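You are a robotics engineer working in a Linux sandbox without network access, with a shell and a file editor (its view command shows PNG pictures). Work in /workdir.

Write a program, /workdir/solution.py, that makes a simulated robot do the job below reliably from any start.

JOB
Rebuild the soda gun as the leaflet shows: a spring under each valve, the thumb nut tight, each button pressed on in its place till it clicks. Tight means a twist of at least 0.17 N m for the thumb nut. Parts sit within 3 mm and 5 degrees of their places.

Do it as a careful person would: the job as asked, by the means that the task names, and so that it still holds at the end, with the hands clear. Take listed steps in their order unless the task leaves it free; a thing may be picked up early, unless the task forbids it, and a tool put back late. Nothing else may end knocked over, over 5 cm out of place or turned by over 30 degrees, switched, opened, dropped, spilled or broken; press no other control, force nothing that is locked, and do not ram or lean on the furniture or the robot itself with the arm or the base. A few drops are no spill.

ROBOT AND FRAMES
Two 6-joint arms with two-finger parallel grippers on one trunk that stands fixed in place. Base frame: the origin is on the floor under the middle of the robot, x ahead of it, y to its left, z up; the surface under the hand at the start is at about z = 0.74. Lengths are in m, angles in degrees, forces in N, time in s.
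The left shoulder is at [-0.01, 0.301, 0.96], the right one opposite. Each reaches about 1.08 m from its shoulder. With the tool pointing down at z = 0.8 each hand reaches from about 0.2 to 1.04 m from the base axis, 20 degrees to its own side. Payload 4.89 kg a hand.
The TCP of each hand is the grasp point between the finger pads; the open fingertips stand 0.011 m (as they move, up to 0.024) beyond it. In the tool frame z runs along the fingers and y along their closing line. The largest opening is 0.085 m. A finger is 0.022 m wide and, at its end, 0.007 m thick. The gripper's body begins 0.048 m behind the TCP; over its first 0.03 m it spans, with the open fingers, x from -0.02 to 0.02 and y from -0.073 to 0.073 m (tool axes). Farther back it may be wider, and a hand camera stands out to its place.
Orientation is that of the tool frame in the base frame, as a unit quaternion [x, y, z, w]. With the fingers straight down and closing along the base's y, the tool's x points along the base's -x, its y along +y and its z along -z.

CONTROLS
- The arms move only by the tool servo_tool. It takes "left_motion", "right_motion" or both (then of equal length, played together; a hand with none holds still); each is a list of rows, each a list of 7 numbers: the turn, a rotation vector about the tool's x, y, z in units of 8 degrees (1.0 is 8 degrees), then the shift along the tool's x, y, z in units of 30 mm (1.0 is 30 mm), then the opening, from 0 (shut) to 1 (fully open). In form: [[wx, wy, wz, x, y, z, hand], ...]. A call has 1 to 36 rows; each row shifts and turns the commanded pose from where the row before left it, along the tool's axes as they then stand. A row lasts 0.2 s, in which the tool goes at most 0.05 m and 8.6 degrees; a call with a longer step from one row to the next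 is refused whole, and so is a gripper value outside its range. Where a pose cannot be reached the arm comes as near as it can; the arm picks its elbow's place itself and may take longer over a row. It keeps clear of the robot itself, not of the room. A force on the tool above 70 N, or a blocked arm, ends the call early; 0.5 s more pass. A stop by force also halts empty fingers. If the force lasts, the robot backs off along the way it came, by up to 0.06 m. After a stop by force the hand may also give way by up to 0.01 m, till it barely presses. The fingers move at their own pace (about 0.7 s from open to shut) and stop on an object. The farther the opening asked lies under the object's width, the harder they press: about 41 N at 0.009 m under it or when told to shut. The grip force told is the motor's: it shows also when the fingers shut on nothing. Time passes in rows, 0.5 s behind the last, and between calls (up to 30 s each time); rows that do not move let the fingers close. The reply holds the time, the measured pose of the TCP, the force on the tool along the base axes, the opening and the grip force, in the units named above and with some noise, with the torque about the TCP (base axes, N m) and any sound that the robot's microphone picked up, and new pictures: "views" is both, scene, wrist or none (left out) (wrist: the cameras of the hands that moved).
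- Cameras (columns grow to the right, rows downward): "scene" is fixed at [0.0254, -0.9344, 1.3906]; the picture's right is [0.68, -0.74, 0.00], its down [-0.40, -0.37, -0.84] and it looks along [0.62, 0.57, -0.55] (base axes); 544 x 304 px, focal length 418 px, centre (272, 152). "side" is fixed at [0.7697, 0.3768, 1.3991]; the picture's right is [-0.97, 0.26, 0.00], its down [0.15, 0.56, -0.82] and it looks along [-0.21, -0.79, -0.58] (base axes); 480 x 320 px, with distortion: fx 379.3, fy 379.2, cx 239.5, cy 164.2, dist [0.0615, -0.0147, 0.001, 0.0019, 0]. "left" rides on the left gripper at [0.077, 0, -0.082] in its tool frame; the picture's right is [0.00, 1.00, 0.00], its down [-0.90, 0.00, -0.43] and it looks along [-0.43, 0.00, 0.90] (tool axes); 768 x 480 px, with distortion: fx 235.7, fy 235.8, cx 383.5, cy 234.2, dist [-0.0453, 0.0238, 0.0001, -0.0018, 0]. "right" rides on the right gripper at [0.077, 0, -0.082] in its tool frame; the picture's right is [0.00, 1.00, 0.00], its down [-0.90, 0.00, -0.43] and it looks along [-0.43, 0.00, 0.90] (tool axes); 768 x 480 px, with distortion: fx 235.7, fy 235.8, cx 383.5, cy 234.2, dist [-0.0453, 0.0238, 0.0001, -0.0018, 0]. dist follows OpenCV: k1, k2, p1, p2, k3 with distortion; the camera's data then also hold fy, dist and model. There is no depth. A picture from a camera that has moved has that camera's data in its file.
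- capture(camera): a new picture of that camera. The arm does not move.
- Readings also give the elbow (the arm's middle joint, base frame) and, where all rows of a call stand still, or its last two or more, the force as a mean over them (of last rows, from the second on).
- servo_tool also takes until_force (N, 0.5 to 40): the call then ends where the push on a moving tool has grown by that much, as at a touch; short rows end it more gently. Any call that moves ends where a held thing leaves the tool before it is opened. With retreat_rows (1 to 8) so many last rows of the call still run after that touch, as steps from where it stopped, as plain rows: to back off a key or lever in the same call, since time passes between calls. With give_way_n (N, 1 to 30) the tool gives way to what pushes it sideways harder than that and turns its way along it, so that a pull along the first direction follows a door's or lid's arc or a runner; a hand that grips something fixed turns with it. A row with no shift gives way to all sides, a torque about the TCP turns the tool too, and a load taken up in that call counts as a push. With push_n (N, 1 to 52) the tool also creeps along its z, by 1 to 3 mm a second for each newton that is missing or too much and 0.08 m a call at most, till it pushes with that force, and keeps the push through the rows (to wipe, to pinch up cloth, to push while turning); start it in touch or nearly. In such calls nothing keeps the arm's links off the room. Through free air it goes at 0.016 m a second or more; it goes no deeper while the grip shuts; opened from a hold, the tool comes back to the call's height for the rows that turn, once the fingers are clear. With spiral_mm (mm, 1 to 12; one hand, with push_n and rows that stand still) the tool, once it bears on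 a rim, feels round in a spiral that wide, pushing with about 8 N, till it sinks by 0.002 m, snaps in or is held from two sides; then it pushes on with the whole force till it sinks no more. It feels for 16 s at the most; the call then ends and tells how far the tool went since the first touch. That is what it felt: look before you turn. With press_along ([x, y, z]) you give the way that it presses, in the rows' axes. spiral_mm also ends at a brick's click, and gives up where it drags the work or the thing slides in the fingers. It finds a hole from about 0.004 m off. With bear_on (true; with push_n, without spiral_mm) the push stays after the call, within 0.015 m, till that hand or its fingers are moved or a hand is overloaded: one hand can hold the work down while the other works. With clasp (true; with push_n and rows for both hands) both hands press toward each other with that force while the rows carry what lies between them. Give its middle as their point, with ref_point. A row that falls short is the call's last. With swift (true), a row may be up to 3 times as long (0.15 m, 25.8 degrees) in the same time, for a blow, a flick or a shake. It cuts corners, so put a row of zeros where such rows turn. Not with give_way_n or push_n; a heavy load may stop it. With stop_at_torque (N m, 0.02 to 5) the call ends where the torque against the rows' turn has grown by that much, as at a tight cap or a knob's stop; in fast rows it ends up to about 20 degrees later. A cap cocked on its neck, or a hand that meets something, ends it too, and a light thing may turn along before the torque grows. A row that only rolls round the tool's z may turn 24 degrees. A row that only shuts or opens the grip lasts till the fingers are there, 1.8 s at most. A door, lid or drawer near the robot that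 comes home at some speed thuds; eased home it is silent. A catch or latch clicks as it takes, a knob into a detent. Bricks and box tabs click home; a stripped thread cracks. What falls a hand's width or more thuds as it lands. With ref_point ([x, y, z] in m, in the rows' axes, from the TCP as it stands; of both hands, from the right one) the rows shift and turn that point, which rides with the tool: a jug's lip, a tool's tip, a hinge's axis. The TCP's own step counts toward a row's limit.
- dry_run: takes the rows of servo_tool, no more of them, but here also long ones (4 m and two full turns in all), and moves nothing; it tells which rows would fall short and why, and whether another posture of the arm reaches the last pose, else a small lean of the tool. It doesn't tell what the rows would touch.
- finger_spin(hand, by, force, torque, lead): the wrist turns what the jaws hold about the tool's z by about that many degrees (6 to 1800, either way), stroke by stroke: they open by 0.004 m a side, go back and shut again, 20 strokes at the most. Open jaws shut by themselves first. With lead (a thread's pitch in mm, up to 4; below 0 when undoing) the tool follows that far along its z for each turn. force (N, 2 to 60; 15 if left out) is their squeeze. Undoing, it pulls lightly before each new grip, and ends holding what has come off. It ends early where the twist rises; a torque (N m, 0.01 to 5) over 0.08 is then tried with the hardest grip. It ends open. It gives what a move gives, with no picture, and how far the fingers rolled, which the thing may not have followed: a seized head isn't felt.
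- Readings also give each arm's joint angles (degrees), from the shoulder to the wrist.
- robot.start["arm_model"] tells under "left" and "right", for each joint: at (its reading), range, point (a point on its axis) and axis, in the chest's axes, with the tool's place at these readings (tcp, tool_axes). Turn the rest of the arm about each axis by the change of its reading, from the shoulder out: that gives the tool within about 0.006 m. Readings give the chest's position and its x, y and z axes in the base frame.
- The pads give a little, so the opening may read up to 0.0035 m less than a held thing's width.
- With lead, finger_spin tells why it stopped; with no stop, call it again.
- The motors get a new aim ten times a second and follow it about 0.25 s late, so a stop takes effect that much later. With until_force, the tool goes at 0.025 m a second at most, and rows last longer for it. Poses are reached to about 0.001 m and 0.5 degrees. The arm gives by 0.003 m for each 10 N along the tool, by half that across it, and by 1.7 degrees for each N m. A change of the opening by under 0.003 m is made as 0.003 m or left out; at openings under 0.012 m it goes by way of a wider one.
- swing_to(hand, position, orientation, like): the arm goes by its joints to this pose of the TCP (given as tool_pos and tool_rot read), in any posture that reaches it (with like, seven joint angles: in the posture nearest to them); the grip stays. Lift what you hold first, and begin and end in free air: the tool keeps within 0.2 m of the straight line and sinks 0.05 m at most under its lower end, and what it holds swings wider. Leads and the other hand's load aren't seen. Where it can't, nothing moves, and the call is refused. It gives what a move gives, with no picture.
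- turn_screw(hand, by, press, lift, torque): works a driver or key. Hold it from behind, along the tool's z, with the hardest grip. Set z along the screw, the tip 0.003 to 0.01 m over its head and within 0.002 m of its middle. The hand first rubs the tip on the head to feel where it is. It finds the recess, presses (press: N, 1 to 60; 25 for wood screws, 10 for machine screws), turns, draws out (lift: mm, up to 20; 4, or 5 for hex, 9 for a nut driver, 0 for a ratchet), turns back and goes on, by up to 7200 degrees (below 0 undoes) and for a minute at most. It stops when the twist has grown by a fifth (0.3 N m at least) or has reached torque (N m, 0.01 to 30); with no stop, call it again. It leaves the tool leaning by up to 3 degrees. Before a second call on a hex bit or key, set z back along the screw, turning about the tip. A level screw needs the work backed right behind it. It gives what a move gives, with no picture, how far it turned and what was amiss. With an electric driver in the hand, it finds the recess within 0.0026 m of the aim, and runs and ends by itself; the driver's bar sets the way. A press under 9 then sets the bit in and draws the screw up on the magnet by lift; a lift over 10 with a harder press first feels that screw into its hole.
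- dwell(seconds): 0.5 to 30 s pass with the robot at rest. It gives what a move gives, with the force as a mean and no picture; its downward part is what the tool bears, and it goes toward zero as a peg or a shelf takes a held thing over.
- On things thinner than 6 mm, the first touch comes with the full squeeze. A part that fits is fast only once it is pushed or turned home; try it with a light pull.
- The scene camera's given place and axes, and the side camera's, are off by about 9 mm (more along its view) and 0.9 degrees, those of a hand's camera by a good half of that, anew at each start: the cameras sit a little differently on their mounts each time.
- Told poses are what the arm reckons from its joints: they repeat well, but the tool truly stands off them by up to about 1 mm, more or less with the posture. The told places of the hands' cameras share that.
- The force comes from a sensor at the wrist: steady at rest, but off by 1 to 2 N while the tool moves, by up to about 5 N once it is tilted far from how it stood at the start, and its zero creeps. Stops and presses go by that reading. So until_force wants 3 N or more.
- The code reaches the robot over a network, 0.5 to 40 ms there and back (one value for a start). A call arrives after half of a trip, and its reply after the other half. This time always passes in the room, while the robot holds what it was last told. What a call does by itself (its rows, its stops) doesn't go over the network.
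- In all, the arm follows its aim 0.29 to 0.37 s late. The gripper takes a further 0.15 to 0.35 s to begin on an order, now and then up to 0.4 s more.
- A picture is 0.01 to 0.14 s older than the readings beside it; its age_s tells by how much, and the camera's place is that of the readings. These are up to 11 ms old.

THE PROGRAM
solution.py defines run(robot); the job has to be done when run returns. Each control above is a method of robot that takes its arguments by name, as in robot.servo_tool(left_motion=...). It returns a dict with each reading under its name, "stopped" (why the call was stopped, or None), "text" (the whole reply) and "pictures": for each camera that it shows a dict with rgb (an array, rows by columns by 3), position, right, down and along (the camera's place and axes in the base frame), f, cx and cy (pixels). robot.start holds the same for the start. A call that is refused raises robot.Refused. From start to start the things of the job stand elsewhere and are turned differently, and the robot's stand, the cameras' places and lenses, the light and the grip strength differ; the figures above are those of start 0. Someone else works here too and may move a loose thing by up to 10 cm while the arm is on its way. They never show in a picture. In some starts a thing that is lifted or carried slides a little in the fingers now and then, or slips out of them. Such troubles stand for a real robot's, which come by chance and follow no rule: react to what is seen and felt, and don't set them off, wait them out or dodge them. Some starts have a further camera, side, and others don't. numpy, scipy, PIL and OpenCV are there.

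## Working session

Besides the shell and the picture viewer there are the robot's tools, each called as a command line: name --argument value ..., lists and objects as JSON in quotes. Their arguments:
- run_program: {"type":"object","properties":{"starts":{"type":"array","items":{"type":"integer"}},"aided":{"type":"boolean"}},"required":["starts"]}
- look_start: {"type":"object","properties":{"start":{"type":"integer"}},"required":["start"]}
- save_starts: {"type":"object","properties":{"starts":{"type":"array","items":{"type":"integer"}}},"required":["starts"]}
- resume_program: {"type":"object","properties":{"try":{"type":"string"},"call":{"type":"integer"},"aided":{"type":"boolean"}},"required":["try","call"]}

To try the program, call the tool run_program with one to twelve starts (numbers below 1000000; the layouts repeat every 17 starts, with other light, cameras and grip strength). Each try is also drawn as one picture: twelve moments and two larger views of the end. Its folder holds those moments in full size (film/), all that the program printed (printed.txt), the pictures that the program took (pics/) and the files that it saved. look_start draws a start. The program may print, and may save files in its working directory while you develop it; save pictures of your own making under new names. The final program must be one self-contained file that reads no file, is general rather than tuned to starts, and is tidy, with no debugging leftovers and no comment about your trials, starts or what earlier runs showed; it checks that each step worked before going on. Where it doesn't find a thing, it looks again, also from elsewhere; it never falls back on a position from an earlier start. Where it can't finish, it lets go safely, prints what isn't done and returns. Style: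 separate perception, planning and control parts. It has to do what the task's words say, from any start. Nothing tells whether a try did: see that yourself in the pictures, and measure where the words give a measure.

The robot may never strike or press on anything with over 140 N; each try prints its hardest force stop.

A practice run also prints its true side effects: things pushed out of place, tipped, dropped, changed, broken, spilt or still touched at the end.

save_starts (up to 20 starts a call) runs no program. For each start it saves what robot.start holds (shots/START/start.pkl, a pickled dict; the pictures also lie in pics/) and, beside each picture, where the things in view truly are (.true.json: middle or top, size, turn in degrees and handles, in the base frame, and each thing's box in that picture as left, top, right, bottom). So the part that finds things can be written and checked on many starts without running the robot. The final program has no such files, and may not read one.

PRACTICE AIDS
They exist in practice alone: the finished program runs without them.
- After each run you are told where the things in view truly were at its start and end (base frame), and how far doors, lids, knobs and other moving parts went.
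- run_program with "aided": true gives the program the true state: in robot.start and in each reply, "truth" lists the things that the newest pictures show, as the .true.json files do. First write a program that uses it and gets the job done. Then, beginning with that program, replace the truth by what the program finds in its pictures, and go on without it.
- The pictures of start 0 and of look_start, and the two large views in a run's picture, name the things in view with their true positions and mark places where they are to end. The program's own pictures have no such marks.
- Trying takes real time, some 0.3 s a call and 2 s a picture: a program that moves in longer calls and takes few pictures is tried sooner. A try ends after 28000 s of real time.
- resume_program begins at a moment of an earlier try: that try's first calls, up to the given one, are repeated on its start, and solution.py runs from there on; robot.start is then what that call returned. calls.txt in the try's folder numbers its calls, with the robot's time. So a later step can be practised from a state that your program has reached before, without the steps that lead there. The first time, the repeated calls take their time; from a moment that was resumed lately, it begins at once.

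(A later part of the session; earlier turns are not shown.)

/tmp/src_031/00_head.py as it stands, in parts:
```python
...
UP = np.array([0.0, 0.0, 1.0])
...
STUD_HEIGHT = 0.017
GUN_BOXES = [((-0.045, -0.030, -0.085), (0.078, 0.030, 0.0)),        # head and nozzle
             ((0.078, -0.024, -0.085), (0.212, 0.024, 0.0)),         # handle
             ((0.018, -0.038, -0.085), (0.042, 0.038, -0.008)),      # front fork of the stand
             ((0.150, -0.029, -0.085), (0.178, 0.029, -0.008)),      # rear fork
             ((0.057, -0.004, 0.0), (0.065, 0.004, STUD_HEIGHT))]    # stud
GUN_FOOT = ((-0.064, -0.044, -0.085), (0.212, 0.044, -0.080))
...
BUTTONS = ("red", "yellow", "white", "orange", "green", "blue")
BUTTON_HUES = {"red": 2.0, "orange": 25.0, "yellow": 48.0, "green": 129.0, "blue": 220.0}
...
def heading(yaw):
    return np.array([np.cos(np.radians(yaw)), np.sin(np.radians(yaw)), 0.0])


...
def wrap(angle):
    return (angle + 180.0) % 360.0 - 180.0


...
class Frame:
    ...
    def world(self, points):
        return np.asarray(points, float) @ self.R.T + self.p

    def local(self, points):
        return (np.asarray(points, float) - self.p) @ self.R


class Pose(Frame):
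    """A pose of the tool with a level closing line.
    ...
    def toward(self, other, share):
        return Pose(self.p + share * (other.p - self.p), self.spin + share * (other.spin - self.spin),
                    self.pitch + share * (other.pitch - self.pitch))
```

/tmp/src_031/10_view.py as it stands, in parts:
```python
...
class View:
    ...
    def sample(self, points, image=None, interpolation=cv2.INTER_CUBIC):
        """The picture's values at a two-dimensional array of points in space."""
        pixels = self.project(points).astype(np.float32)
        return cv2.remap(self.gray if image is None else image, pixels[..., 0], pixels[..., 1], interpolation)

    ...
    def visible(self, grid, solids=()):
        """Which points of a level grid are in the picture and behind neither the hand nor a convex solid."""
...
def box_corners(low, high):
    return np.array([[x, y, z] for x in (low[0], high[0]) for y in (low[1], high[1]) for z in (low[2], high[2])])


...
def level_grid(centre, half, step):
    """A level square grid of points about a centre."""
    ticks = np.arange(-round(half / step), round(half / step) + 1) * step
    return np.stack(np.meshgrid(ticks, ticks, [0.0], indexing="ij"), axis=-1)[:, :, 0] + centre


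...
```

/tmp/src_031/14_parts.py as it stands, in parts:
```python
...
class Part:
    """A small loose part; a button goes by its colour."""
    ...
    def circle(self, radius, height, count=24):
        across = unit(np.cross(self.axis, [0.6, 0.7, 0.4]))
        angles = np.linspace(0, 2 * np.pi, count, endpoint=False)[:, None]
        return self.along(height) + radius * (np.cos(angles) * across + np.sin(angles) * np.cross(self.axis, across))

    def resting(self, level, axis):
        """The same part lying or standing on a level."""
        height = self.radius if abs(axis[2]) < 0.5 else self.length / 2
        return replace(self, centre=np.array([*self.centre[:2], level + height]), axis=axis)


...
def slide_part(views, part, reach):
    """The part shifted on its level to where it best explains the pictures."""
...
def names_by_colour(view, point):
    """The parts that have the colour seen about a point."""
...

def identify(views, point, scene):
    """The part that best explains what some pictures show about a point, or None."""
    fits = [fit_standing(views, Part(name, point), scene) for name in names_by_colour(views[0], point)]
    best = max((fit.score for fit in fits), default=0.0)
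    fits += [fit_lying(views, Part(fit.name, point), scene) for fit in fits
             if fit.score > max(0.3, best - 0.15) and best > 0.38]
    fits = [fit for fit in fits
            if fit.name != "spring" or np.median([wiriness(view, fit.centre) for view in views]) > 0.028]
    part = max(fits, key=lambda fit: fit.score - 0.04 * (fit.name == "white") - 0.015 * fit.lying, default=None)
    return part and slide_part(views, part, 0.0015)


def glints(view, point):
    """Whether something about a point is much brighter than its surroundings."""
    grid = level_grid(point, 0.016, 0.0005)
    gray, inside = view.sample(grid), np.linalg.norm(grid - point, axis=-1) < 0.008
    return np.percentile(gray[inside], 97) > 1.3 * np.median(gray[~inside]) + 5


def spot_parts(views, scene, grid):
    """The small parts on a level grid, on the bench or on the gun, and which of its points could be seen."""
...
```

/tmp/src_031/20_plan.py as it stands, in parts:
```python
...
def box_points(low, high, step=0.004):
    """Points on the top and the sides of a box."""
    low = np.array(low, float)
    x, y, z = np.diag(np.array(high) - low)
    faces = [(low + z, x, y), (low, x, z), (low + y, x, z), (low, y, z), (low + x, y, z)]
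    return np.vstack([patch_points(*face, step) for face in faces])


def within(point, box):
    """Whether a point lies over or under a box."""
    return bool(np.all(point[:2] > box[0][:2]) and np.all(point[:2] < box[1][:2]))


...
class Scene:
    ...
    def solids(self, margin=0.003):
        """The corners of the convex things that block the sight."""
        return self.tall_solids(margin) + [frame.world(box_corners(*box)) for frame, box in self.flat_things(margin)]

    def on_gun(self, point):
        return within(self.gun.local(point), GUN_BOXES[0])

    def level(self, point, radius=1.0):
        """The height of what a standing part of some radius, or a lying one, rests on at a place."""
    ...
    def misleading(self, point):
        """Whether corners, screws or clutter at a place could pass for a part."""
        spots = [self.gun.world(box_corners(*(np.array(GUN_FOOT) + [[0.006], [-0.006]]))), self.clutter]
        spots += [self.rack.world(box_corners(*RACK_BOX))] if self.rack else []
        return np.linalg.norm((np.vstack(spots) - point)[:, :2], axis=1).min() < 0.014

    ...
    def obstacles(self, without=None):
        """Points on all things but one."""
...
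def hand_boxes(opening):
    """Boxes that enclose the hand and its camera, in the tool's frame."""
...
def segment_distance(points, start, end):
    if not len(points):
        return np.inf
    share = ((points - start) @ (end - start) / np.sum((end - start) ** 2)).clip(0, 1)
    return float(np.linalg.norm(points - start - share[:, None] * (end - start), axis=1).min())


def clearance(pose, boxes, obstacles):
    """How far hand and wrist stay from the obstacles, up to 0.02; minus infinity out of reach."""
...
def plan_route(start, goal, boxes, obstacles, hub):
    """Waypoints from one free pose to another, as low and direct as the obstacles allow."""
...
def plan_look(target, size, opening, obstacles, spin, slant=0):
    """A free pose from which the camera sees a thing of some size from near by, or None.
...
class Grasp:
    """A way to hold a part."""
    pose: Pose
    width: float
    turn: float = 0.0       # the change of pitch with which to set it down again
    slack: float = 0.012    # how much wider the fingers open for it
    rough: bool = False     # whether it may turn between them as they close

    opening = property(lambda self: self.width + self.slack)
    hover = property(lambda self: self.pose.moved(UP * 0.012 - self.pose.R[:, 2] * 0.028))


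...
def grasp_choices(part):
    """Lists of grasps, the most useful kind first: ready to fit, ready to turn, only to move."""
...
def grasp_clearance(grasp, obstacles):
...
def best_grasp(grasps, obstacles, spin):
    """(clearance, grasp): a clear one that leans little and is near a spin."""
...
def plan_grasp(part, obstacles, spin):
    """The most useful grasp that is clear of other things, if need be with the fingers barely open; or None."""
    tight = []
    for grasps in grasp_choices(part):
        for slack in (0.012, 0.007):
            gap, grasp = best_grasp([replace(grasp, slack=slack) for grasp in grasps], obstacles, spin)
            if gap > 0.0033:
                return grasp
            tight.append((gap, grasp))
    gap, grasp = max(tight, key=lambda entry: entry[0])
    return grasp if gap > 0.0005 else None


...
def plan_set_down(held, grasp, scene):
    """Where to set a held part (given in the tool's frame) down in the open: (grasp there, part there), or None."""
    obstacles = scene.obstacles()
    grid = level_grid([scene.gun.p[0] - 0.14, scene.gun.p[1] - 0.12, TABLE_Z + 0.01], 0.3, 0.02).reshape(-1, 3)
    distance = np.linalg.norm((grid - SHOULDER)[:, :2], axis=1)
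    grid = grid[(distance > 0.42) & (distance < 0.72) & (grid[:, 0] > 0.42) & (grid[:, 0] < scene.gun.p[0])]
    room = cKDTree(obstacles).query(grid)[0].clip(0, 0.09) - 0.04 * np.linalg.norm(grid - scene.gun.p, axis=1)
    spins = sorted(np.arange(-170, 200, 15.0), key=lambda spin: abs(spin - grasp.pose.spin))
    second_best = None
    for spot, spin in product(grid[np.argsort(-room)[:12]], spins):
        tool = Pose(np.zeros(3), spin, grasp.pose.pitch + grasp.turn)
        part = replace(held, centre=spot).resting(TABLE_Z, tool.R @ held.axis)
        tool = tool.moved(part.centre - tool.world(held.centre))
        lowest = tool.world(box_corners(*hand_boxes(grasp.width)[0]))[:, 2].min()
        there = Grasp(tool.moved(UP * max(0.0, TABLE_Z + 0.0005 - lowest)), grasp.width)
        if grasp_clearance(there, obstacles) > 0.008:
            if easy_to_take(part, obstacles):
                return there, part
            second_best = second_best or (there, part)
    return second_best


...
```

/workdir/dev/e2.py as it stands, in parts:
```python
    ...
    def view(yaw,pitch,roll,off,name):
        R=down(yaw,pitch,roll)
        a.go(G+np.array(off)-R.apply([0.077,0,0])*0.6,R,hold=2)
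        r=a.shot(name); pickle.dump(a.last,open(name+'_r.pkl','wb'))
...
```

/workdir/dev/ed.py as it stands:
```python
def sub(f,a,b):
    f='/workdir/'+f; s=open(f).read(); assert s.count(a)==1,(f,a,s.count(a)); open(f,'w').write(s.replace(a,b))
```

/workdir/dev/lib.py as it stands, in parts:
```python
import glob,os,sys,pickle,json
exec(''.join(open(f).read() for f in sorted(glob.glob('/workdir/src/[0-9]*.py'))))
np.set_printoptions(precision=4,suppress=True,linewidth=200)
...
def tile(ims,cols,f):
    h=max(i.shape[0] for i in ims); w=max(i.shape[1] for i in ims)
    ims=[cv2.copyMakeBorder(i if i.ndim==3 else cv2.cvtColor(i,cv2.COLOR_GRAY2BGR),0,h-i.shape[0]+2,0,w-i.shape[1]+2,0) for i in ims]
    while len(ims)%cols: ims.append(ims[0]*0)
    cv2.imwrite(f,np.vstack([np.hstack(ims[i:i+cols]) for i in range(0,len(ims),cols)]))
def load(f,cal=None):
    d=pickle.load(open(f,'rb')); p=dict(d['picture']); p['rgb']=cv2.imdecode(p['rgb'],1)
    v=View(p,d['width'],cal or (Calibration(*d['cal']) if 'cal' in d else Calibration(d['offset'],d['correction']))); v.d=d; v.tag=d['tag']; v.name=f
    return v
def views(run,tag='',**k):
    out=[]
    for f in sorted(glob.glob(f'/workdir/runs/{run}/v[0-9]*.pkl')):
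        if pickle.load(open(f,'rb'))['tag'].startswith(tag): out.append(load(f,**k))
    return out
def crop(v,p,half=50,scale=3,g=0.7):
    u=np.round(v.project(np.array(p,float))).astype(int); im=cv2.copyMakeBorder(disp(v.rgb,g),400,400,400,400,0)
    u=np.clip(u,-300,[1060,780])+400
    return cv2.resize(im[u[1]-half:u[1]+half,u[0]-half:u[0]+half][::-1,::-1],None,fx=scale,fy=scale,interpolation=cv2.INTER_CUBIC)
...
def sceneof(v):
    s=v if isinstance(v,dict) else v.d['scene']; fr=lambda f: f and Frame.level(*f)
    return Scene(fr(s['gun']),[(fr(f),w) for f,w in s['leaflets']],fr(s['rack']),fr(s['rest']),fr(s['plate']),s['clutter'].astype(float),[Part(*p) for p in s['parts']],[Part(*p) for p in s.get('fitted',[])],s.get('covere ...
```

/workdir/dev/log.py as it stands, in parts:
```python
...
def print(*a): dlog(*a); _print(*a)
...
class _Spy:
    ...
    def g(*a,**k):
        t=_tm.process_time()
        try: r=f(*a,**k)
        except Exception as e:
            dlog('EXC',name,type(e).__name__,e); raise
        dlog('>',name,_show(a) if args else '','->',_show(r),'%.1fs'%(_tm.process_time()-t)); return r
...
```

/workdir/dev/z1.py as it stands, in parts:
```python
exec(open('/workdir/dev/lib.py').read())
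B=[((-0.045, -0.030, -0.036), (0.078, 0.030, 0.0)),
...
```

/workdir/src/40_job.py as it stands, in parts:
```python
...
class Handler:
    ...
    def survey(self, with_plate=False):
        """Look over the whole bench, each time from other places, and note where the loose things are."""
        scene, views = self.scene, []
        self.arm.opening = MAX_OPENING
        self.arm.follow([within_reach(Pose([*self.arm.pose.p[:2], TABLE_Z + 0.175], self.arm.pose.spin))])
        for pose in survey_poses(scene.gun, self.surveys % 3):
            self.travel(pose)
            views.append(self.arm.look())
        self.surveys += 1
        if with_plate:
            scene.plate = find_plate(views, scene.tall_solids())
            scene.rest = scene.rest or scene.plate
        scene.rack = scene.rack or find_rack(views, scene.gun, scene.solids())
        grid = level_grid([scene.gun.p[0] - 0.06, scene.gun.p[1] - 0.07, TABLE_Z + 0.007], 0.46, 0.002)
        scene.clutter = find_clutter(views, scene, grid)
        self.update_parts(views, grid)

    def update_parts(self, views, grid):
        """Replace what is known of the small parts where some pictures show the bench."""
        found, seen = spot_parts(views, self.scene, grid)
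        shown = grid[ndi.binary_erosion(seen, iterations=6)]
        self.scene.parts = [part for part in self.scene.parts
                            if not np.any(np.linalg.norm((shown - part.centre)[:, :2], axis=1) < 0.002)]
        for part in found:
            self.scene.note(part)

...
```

View /tmp/a.png

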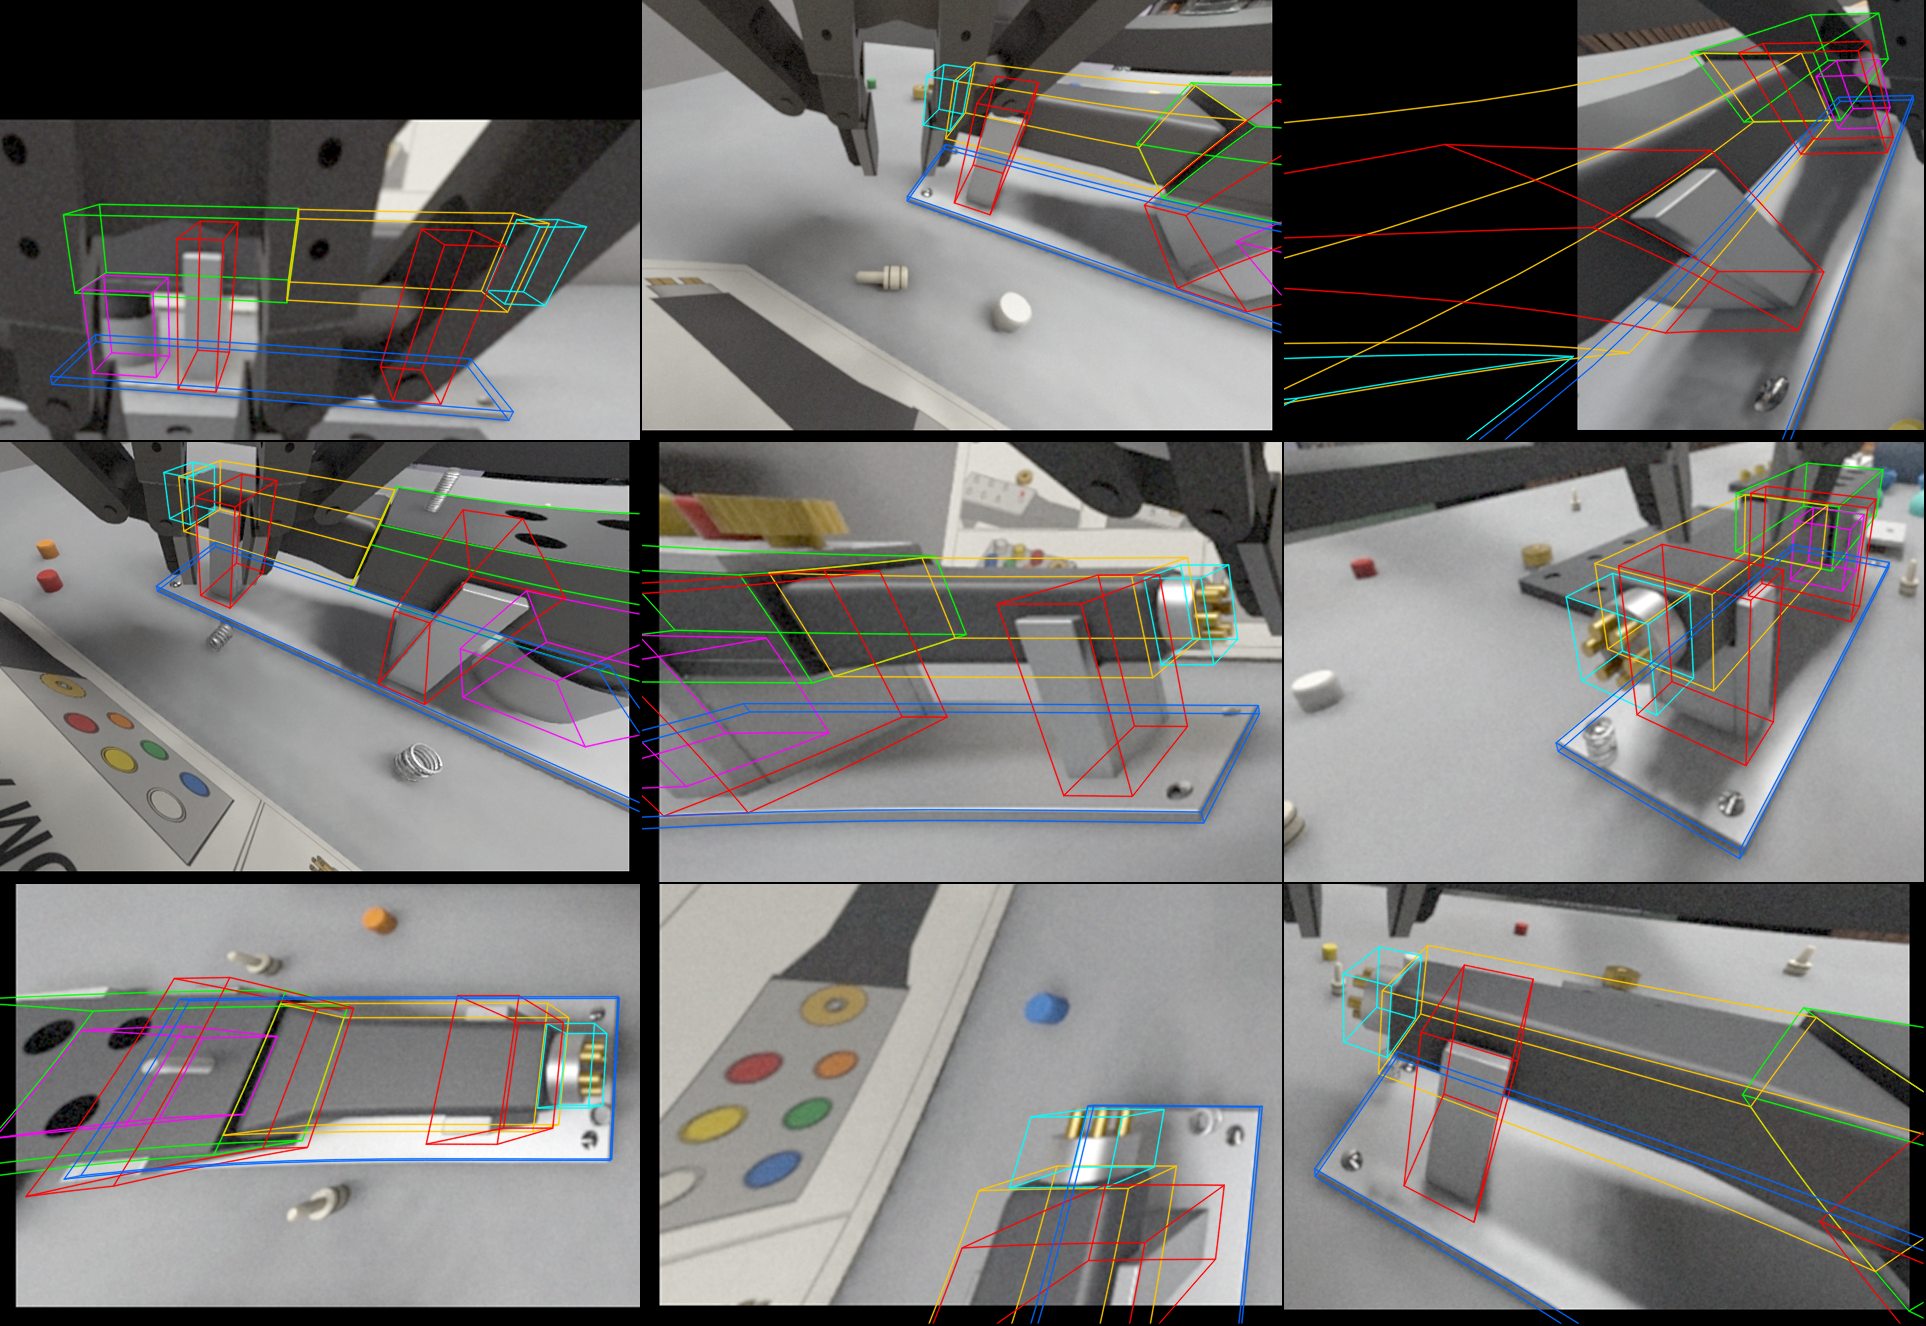

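```bash
cd /workdir && nproc && python3 - <<'E'
exec(open('dev/ed.py').read())
sub('src/00_head.py','''GUN_BOXES = [((-0.045, -0.030, -0.085), (0.078, 0.030, 0.0)),        # head and nozzle
             ((0.078, -0.024, -0.085), (0.212, 0.024, 0.0)),         # handle
             ((0.018, -0.038, -0.085), (0.042, 0.038, -0.008)),      # front fork of the stand
             ((0.150, -0.029, -0.085), (0.178, 0.029, -0.008)),      # rear fork
''','''GUN_BOXES = [((-0.045, -0.030, -0.036), (0.078, 0.030, 0.0)),        # head
             ((-0.045, -0.021, -0.080), (0.0, 0.021, -0.036)),       # nozzle
             ((0.078, -0.024, -0.036), (0.194, 0.024, 0.0)),         # handle
             ((0.194, -0.016, -0.034), (0.213, 0.016, -0.002)),      # hose connector
             ((0.018, -0.038, -0.080), (0.042, 0.038, -0.012)),      # front fork of the stand
             ((0.150, -0.029, -0.080), (0.178, 0.029, -0.012)),      # rear fork
''')
sub('src/20_plan.py','''        return within(self.gun.local(point), GUN_BOXES[0])
''','''        local = self.gun.local(point)
        return within(local, GUN_BOXES[0]) and local[2] > GUN_BOXES[0][0][2]
''')
E
grep -n "on_gun\|GUN_BOXES\|gun_solids" src/*.py
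cat > dev/z2.py <<'E'
import sys,os
from multiprocessing import Pool
src=open('/workdir/dev/lib.py').read()
def job(a):
    run,which=a; G={}
    exec(src.replace('/workdir/src/',which) ,G)
    np=G['np']; fs=sorted(G['glob'].glob(f'/workdir/runs/{run}/v[0-9]*.pkl'))
    tags=[G['pickle'].load(open(f,'rb'))['tag'] for f in fs]
    groups=[]; cur=[]
    for k,(f,t) in enumerate(zip(fs,tags)):
        if t=='survey': cur.append(f)
        if cur and (t!='survey' or k==len(fs)-1): groups.append((cur,f)); cur=[]
    out=[]
    for cur,nxt in groups[:3]:
        vs=[G['load'](f) for f in cur]; sc=G['sceneof'](G['load'](nxt)); sc.parts=[]
        grid=G['level_grid']([sc.gun.p[0]-0.06,sc.gun.p[1]-0.07,0.747],0.46,0.002)
        sc.clutter=G['find_clutter'](vs,sc,grid)
        parts,seen=G['spot_parts'](vs,sc,grid)
        near=int((np.abs(sc.gun.local(sc.clutter)[:,1])<0.12).sum())
        out.append((cur[0][-8:-4],len(sc.clutter),near,[(p.name,sc.gun.local(p.centre),p.lying,p.score,p.doubt,sc.misleading(p.centre)) for p in parts]))
    return out
runs=sorted(r for r in os.listdir('/workdir/runs') if r.startswith(sys.argv[1]))
import numpy as np
np.set_printoptions(precision=3,suppress=True)
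with Pool(4) as P: R=P.map(job,[(r,w) for r in runs for w in('/tmp/src_031/','/workdir/src/')],1)
for k,r in enumerate(runs):
    for o,n in zip(R[2*k],R[2*k+1]):
        print(r,o[0],'clutter',o[1],n[1],'near',o[2],n[2],'parts',len(o[3]),len(n[3]))
        for sign,a,b in(('-',o[3],n[3]),('+',n[3],o[3])):
            for p in a:
                if not any(q[0]==p[0] and np.linalg.norm(q[1]-p[1])<0.004 for q in b): print('    ',sign,p[0],p[1],'lying' if p[2] else '','%.2f doubt %.2f'%p[3:5],'misl' if p[5] else '')
E
OMP_NUM_THREADS=1 timeout 570 python3 dev/z2.py 031
```

```text
2
src/00_head.py:32:GUN_BOXES = [((-0.045, -0.030, -0.036), (0.078, 0.030, 0.0)),        # head
src/12_scene.py:6:    colours = np.vstack([view.sample(grid, view.rgb)[view.visible(grid, gun_solids(gun))] for view in views])
src/12_scene.py:11:def gun_solids(gun, margin=0.003):
src/12_scene.py:12:    return [gun.world(box_corners(np.array(low) - margin, np.array(high) + margin)) for low, high in GUN_BOXES]
src/12_scene.py:46:    rgb, seen = mosaic(views, grid, gun_solids(gun))
src/14_parts.py:212:    on_gun = height > scene.gun.p[2]
src/14_parts.py:213:    solids = [] if on_gun else scene.solids()
src/14_parts.py:218:        if scene.on_gun(point) != on_gun or scene.in_clutter(point) or not scene.near < point[0] < scene.far:
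src/14_parts.py:233:def spot_on_gun(views, scene, name):
src/20_plan.py:56:        return (gun_solids(self.gun, margin) + [self.gun.world(box_corners(*GUN_FITTINGS))]
src/20_plan.py:63:    def on_gun(self, point):
src/20_plan.py:65:        return within(local, GUN_BOXES[0]) and local[2] > GUN_BOXES[0][0][2]
src/20_plan.py:69:        if self.on_gun(point):
src/20_plan.py:101:        clouds = [self.gun.world(box_points(*box)) for box in GUN_BOXES + [GUN_FOOT]]
src/40_job.py:148:            return -1.0 if self.scene.on_gun(part.centre) else doubt + 0.5 * self.trouble_at(part)
src/40_job.py:377:        return spot_on_gun(views, self.scene, name)
031_start5100 0024 clutter 1617 1617 near 1133 1133 parts 25 25
     - spring [-0.054 -0.042 -0.074] lying 0.55 doubt 0.20 misl
     + spring [-0.055 -0.038 -0.074] lying 0.46 doubt 0.74 misl
031_start5100 0224 clutter 970 970 near 221 221 parts 12 15
     + spring [ 0.201 -0.04  -0.072]  0.48 doubt 0.65 misl
     + spring [-0.055  0.037 -0.074] lying 0.47 doubt 0.69 misl
     + white [ 0.198  0.004 -0.072] lying 0.46 doubt 0.99 
031_start5100 0407 clutter 1939 1939 near 991 991 parts 9 10
     - spring [ 0.204 -0.039 -0.072]  0.58 doubt -0.03 misl
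     + spring [ 0.205 -0.028 -0.074] lying 0.57 doubt 0.04 misl
     + spring [-0.053  0.037 -0.072]  0.43 doubt 0.93 misl
031_start5102 0024 clutter 1343 1343 near 1011 1011 parts 25 26
     + white [-0.062  0.033 -0.078]  0.49 doubt 0.86 misl
031_start5102 0152 clutter 774 774 near 219 219 parts 21 23
     - spring [-0.058  0.023 -0.074] lying 0.46 doubt 0.74 
     + spring [ 0.205 -0.014 -0.072]  0.56 doubt 0.12 
     + spring [-0.057  0.038 -0.072]  0.49 doubt 0.54 misl
     + spring [ 0.199 -0.033 -0.072]  0.48 doubt 0.62 misl
031_start5102 0209 clutter 1935 1935 near 1132 1132 parts 24 25
     - spring [-0.048 -0.035 -0.074] lying 0.57 doubt 0.07 misl
     + spring [ 0.205 -0.04  -0.072]  0.55 doubt 0.18 misl
     + white [-0.015  0.031 -0.073]  0.48 doubt 0.88 
031_start5104 0024 clutter 1654 1654 near 1110 1110 parts 27 27
     - spring [-0.052 -0.042 -0.074] lying 0.55 doubt 0.21 misl
     + spring [ 0.202 -0.039 -0.074] lying 0.49 doubt 0.53 misl
031_start5104 0339 clutter 1446 1446 near 760 760 parts 13 15
     - white [-0.057 -0.029 -0.073]  0.64 doubt 0.11 misl
     - white [-0.05   0.037 -0.072] lying 0.51 doubt 0.77 misl
     + spring [-0.056 -0.036 -0.074] lying 0.54 doubt 0.28 misl
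     + spring [ 0.203 -0.039 -0.072]  0.50 doubt 0.51 misl
     + white [-0.055  0.037 -0.073]  0.51 doubt 0.74 misl
     + white [ 0.203 -0.024 -0.072] lying 0.47 doubt 0.97 
031_start5104 0457 clutter 2018 2018 near 1129 1129 parts 11 15
     + white [ 0.135  0.016 -0.072] lying 0.68 doubt -0.11 
     + spring [ 0.205 -0.039 -0.072]  0.58 doubt -0.02 misl
     + spring [ 0.206  0.035 -0.074] lying 0.56 doubt 0.14 misl
     + white [ 0.207 -0.019 -0.072] lying 0.49 doubt 0.84 
031_start5106 0024 clutter 1526 1526 near 1130 1130 parts 24 26
     - white [-0.048 -0.056 -0.078]  0.85 doubt -0.96 
     + yellow [-0.049 -0.055 -0.078]  0.85 doubt -0.54 
     + spring [-0.059  0.026 -0.074] lying 0.51 doubt 0.44 misl
     + white [ 0.218  0.005 -0.078]  0.54 doubt 0.58 
031_start5106 0307 clutter 2106 2106 near 1142 1142 parts 14 15
     + white [ 0.193  0.004 -0.072] lying 0.54 doubt 0.59 
031_start5107 0024 clutter 1552 1552 near 1122 1122 parts 24 26
     + white [ 0.203 -0.019 -0.077] lying 0.58 doubt 0.38 
     + white [ 0.203 -0.034 -0.073]  0.52 doubt 0.69 misl
031_start5107 0101 clutter 1678 1678 near 769 769 parts 19 21
     + spring [ 0.203 -0.038 -0.072]  0.48 doubt 0.64 misl
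     + spring [-0.059  0.034 -0.074] lying 0.46 doubt 0.77 misl
031_start5109 0024 clutter 1431 1431 near 1000 1000 parts 24 25
     + spring [-0.054 -0.036 -0.072]  0.46 doubt 0.77 misl
031_start5109 0308 clutter 1517 1517 near 644 644 parts 10 10
     - white [-0.058 -0.029 -0.073]  0.62 doubt 0.19 misl
     + spring [ 0.201 -0.038 -0.072]  0.47 doubt 0.66 misl
031_start5110 0024 clutter 1658 1658 near 1100 1100 parts 23 23
031_start5110 0212 clutter 1393 1393 near 556 556 parts 15 18
     + spring [-0.058 -0.031 -0.074] lying 0.54 doubt 0.25 misl
     + spring [-0.058  0.038 -0.072]  0.49 doubt 0.59 misl
     + spring [ 0.202 -0.039 -0.072]  0.48 doubt 0.62 misl
031_start5111 0024 clutter 1604 1604 near 1080 1080 parts 25 27
     + spring [-0.064  0.034 -0.074] lying 0.50 doubt 0.49 misl
     + white [ 0.201  0.003 -0.073]  0.55 doubt 0.57 
031_start5112 0024 clutter 1387 1387 near 1072 1072 parts 28 30
     + spring [-0.055 -0.039 -0.074] lying 0.49 doubt 0.57 misl
     + white [ 0.22  -0.003 -0.072] lying 0.52 doubt 0.71 
031_start5114 0024 clutter 1435 1435 near 1018 1018 parts 25 27
     + spring [-0.061  0.036 -0.074] lying 0.52 doubt 0.35 misl
     + white [ 0.203 -0.024 -0.072] lying 0.59 doubt 0.37 
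031_start5115 0024 clutter 1467 1467 near 1116 1116 parts 26 28
     - spring [-0.054 -0.043 -0.074] lying 0.58 doubt -0.00 misl
     + spring [-0.063  0.035 -0.074] lying 0.51 doubt 0.44 misl
     + white [ 0.218  0.005 -0.078]  0.55 doubt 0.53 
     + spring [-0.053 -0.036 -0.072]  0.47 doubt 0.69 misl
031_start5116 0024 clutter 1540 1540 near 1134 1134 parts 25 27
     + spring [-0.055 -0.039 -0.074] lying 0.50 doubt 0.50 misl
     + spring [-0.059  0.026 -0.074] lying 0.46 doubt 0.74 misl
```

```bash
cd /workdir && grep -n "inspect (., \(white\|yellow\)" runs/031_start5106/log.txt; cat > dev/z3.py <<'E'
exec(open('/workdir/dev/lib.py').read())
ims=[]
for run,lo,hi,loc in(('031_start5106',24,46,[-0.049,-0.055,-0.078]),('031_start5102',152,170,[0.205,-0.014,-0.072]),('031_start5104',457,480,[0.135,0.016,-0.072])):
    vs=[v for v in views(run,'survey') if lo<=int(v.name[-8:-4])<=hi]; sc=sceneof(vs[-1]); P=sc.gun.world(loc); print(P)
    near=sorted((v for v in vs if v.visible(level_grid(P,0.004,0.004),sc.solids()).all()),key=lambda v:np.linalg.norm(v.camera.p-P))[:4]
    for v in near:
        im=crop(v,P,40,4); cv2.putText(im,v.name[-8:-4]+' %s'%(sc.gun.local(v.camera.p)*1000).round(),(2,14),0,0.5,(0,255,0)); cv2.circle(im,(160,160),2,(0,0,255)); ims.append(im)
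    while len(ims)%4: ims.append(ims[0]*0)
tile(ims,4,'/tmp/a.png')
E
python3 dev/z3.py
```

```text
417:> inspect (., yellow[0.6392 0.1141 0.747 ] 0.72) -> None 7.7s
486:> inspect (., yellow[ 0.7847 -0.1692  0.747 ] 0.85) -> yellow[ 0.7853 -0.1686  0.747 ] 0.82 1.4s
511:> inspect (., white[ 0.7637 -0.3712  0.747 ] 0.77) -> white[ 0.7646 -0.3707  0.747 ] 0.72 1.5s
[ 0.7847 -0.1685  0.747 ]
[ 0.7269 -0.3723  0.753 ]
[ 0.7557 -0.3042  0.753 ]
```

View /tmp/a.png

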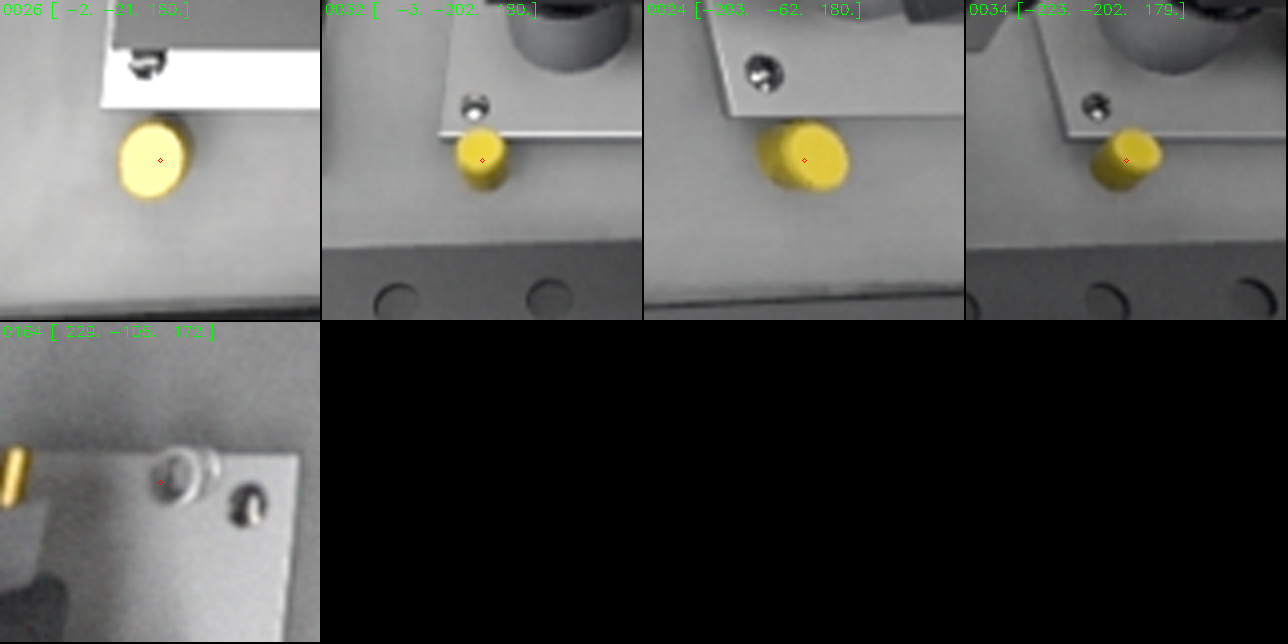

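```bash
cd /workdir && cat > dev/z4.py <<'E'
exec(open('/workdir/dev/lib.py').read())
import re
def hs(view,point):
    grid = level_grid(point, 0.009, 0.001)
    colours = view.sample(grid, view.rgb)[np.linalg.norm(grid - point, axis=-1) < 0.009].clip(1)
    vividness = np.ptp(np.log(colours + 20), axis=1)
    colour = colours[vividness >= np.percentile(vividness, 80)].mean(axis=0)
    hue, saturation, _ = cv2.cvtColor(np.float32([[colour / 255]]), cv2.COLOR_RGB2HSV)[0, 0]
    return hue,saturation
rows=[]
for run in sorted(r for r in os.listdir('/workdir/runs') if r[:3] in('023','024','025','026','028','031')):
    L=open(f'/workdir/runs/{run}/log.txt').read().split('\n'); last=[]; sv=None
    for l in L:
        m=re.match(r'\s+#(\d+) look (\S+)',l)
        if m: last.append((int(m[1]),m[2]))
        m=re.match(r'> inspect .*-> (\w+)\[([^\]]+)\](.*)',l)
        if m:
            name=m[1]; P=np.array(m[2].split(),float)
            ns=[n for n,t in last if t=='inspect']
            for k,n in enumerate(ns):
                v=load(f'/workdir/runs/{run}/v{n:04d}.pkl'); rows.append((run,n,k,name,P,*hs(v,P),names_by_colour(v,P),'axis' in m[3]))
        if l.startswith('> inspect'): last=[]
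pickle.dump(rows,open('/tmp/rows.pkl','wb'))
for name in ['spring','spool','nut',*BUTTONS]:
    r=[x for x in rows if x[3]==name]; s=np.array([x[6] for x in r]); h=np.array([x[5] for x in r]); f=np.array([x[2]==0 for x in r])
    print(name,len(r),'sat first',np.percentile(s[f],[0,5,50,95,100]).round(2),'others',np.percentile(s[~f],[0,5,50,95,100]).round(2) if (~f).any() else '','hue',np.percentile(wrap(h-BUTTON_HUES.get(name,40)),[0,5,50,95,100]).round(0),'wrong',[(x[0][4:],x[1],x[2],x[7]) for x in r if name not in x[7]][:6])
E
python3 dev/z4.py
```

```text
spring 336 sat first [0.   0.   0.02 0.04 0.06] others [0.   0.01 0.03 0.07 0.13] hue [-179. -173.  -26.  173.  180.] wrong []
spool 458 sat first [0.16 0.18 0.19 0.22 0.27] others [0.19 0.21 0.24 0.32 0.37] hue [-1.  1.  2.  4.  7.] wrong [('start3404', 207, 4, ['yellow', 'nut']), ('start5101', 239, 4, ['yellow', 'nut']), ('start5101', 256, 3, ['yellow', 'nut']), ('start5105', 289, 4, ['yellow', 'nut']), ('start5105', 344, 4, ['yellow', 'nut'])]
nut 32 sat first [0.66 0.66 0.71 0.75 0.76] others  hue [-1. -1.  0.  3.  4.] wrong []
red 46 sat first [0.53 0.55 0.61 0.67 0.68] others [0.77 0.77 0.83 0.89 0.89] hue [-2. -1.  0.  1.  1.] wrong []
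yellow 32 sat first [0.61 0.63 0.67 0.72 0.74] others  hue [-1. -1. -0.  0.  1.] wrong []
white 46 sat first [0.05 0.05 0.06 0.08 0.08] others [0.05 0.06 0.06 0.07 0.07] hue [-2.  1.  5.  9. 11.] wrong []
orange 32 sat first [0.64 0.65 0.7  0.72 0.75] others  hue [-3. -3. -2. -2. -1.] wrong []
green 102 sat first [0.36 0.39 0.45 0.53 0.65] others [0.38 0.54 0.64 0.69 0.72] hue [-4. -2.  0.  2.  3.] wrong []
blue 58 sat first [0.5  0.53 0.58 0.75 0.83] others [0.66 0.68 0.76 0.8  0.8 ] hue [-3. -2.  1.  2.  3.] wrong []
```

```bash
cd /workdir && cat > dev/z5.py <<'E'
exec(open('/workdir/dev/lib.py').read())
import re
def hs(view,point):
    grid = level_grid(point, 0.009, 0.001); m=np.linalg.norm(grid - point, axis=-1) < 0.009
    colours = view.sample(grid, view.rgb)[m].clip(1)
    burnt=(view.sample(grid,np.asarray(view.picture['rgb']))[m].max(axis=1)>250).mean()
    vividness = np.ptp(np.log(colours + 20), axis=1); o=[burnt]
    for q in (80,90,95):
        colour = colours[vividness >= np.percentile(vividness, q)].mean(axis=0)
        o.append(cv2.cvtColor(np.float32([[colour / 255]]), cv2.COLOR_RGB2HSV)[0, 0,1])
    return o
rows=pickle.load(open('/tmp/rows.pkl','rb')); S={}
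for run in sorted({r[0] for r in rows}):
    vs=[v for v in views(run,'survey')[:9]]
    nxt=load(f"/workdir/runs/{run}/v{[r for r in rows if r[0]==run][0][1]:04d}.pkl"); sc=sceneof(nxt)
    for r in rows:
        if r[0]==run and r[2]==0 and any(np.linalg.norm(p.centre-r[4])<0.003 for p in sc.parts):
            for v in vs:
                if np.linalg.norm(v.camera.p-r[4])<0.36 and v.visible(level_grid(r[4],0.004,0.004),sc.solids()).all(): S.setdefault(r[3],[]).append(hs(v,r[4]))
for k,a in S.items():
    a=np.array(a); b=a[:,0]>0.2
    print(k,len(a),'burnt',b.sum())
    for lab,m in(('clean',~b),('burnt',b)):
        if m.any(): print('   ',lab,[np.percentile(a[m,j],[0,50,100]).round(2).tolist() for j in(1,2,3)])
E
python3 dev/z5.py
```

```text
spring 598 burnt 0
    clean [[0.0, 0.02, 0.1], [0.0, 0.03, 0.13], [0.0, 0.03, 0.17]]
spool 581 burnt 0
    clean [[0.15, 0.23, 0.28], [0.17, 0.24, 0.32], [0.18, 0.25, 0.35]]
nut 69 burnt 8
    clean [[0.68, 0.78, 0.86], [0.7, 0.84, 0.93], [0.71, 0.9, 0.96]]
    burnt [[0.71, 0.8, 0.88], [0.88, 0.92, 0.97], [0.93, 0.94, 0.97]]
red 93 burnt 0
    clean [[0.48, 0.8, 0.88], [0.49, 0.81, 0.89], [0.51, 0.81, 0.9]]
yellow 97 burnt 0
    clean [[0.51, 0.83, 0.89], [0.59, 0.84, 0.9], [0.61, 0.85, 0.91]]
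white 77 burnt 1
    clean [[0.05, 0.07, 0.1], [0.05, 0.07, 0.12], [0.05, 0.08, 0.13]]
    burnt [[0.07, 0.07, 0.07], [0.07, 0.07, 0.07], [0.08, 0.08, 0.08]]
orange 85 burnt 0
    clean [[0.58, 0.87, 0.93], [0.63, 0.87, 0.94], [0.68, 0.88, 0.94]]
green 72 burnt 0
    clean [[0.33, 0.62, 0.67], [0.35, 0.62, 0.67], [0.37, 0.63, 0.68]]
blue 71 burnt 0
    clean [[0.38, 0.74, 0.79], [0.41, 0.75, 0.8], [0.45, 0.75, 0.8]]
```

```bash
cd /workdir && python3 - <<'E'
exec(open('dev/ed.py').read())
sub('src/14_parts.py','''def identify(views, point, scene):
    """The part that best explains what some pictures show about a point, or None."""
    fits =''','''def best_fit(views, point, scene):
    fits =''')
sub('src/14_parts.py','''    return part and slide_part(views, part, 0.0015)

''','''    return part and slide_part(views, part, 0.0015)


def identify(views, point, scene):
    """The part that best explains what some pictures show about a point, or None."""
    part = best_fit(views, point, scene)
    if part and part.name not in names_by_colour(views[0], part.centre):
        return best_fit(views, part.centre, scene)
    return part

''')
sub('src/20_plan.py','''        """Whether corners, screws or clutter at a place could pass for a part."""
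        spots = [self.gun.world(box_corners(*(np.array(GUN_FOOT) + [[0.006], [-0.006]]))), self.clutter]
''','''        """Whether corners, clutter, or the screws and sheen of the stand could pass for a part at a place."""
        spots = [self.gun.world(box_points(*(np.array(GUN_FOOT) + [[0.006], [-0.006]]))), self.clutter]
''')
sub('src/20_plan.py','''    rough: bool = False     # whether it may turn between them as they close
''','''    rough: bool = False     # whether it may turn between them as they close
    run_up: float = 0.028   # how far the hand comes in along its fingers
''')
sub('src/20_plan.py','''self.pose.R[:, 2] * 0.028))''','''self.pose.R[:, 2] * self.run_up))''')
sub('src/20_plan.py','''    tight = []
    for grasps in grasp_choices(part):
        for slack in (0.012, 0.007):
            gap, grasp = best_grasp([replace(grasp, slack=slack) for grasp in grasps], obstacles, spin)
''','''    overhung = segment_distance(obstacles, part.centre + UP * 0.04, part.centre + UP * 0.1) < 0.008
    run_up, tight = 0.06 if overhung else Grasp.run_up, []
    for grasps in grasp_choices(part):
        for slack in (0.012, 0.007):
            gap, grasp = best_grasp([replace(grasp, slack=slack, run_up=run_up) for grasp in grasps], obstacles, spin)
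''')
E
cat > dev/z6.py <<'E'
exec(open('/workdir/dev/lib.py').read())
import time
v=load('/workdir/runs/031_start5102/v0166.pkl'); sc=sceneof(v); g=sc.gun; print(g.p,g.yaw)
sc.parts=[]; ob=sc.obstacles(); hub=g.p-[0.17,0,0]; home=Pose([0.6,-0.3,0.95])
for name,lying in(('spring',0),('spring',1),('spool',1),('red',0)):
  for x,y in((0.208,-0.022),(0.2,0),(0.11,0),(0.11,-0.015),(0.11,0.02),(0.11,-0.035),(0.06,-0.02),(0.06,0.03),(0.008,-0.033),(-0.055,0),(0.164,0.037)):
    p=Part(name,g.world([x,y,-0.07]),score=1); p=p.resting(sc.level(p.centre),heading(g.yaw+30) if lying else UP); t=time.time()
    lk=plan_look(p.centre,0.02,0.024,ob,g.yaw); gr=plan_grasp(p,ob,g.yaw); s=''
    if gr:
        r=plan_route(home,gr.hover,hand_boxes(gr.opening),ob,hub); r2=plan_route(gr.hover,home,hand_boxes(gr.width),ob,hub)
        s='s%.0f p%.0f turn %.0f rough %d run %.3f gap %.4f fine %.4f routes %s %s'%(gr.pose.spin,gr.pose.pitch,gr.turn,gr.rough,gr.run_up,grasp_clearance(gr,ob),min(clearance(gr.pose.toward(gr.hover,s),hand_boxes(gr.opening),ob) for s in np.linspace(0,1,15)),r and len(r),r2 and len(r2))
    print(name,lying,x,y,'look',lk is not None,s,'%.0fs'%(time.time()-t),flush=True)
E
timeout 570 python3 dev/z6.py
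```

```text
[ 0.7406 -0.1673  0.825 ] -89.90039167045906
spring 0 0.208 -0.022 look True s-130 p30 turn 0 rough 0 run 0.060 gap 0.0040 fine 0.0038 routes 3 3 4s
spring 0 0.2 0 look True s-130 p50 turn 0 rough 1 run 0.060 gap 0.0017 fine 0.0017 routes 3 3 42s
spring 0 0.11 0 look True  73s
spring 0 0.11 -0.015 look True  71s
spring 0 0.11 0.02 look True  69s
spring 0 0.11 -0.035 look True s0 p-30 turn 0 rough 0 run 0.028 gap 0.0041 fine 0.0041 routes 3 3 7s
spring 0 0.06 -0.02 look True  75s
spring 0 0.06 0.03 look True  64s
spring 0 0.008 -0.033 look True  72s
spring 0 -0.055 0 look True s-90 p-15 turn 0 rough 1 run 0.028 gap 0.0032 fine 0.0032 routes 3 3 61s
```

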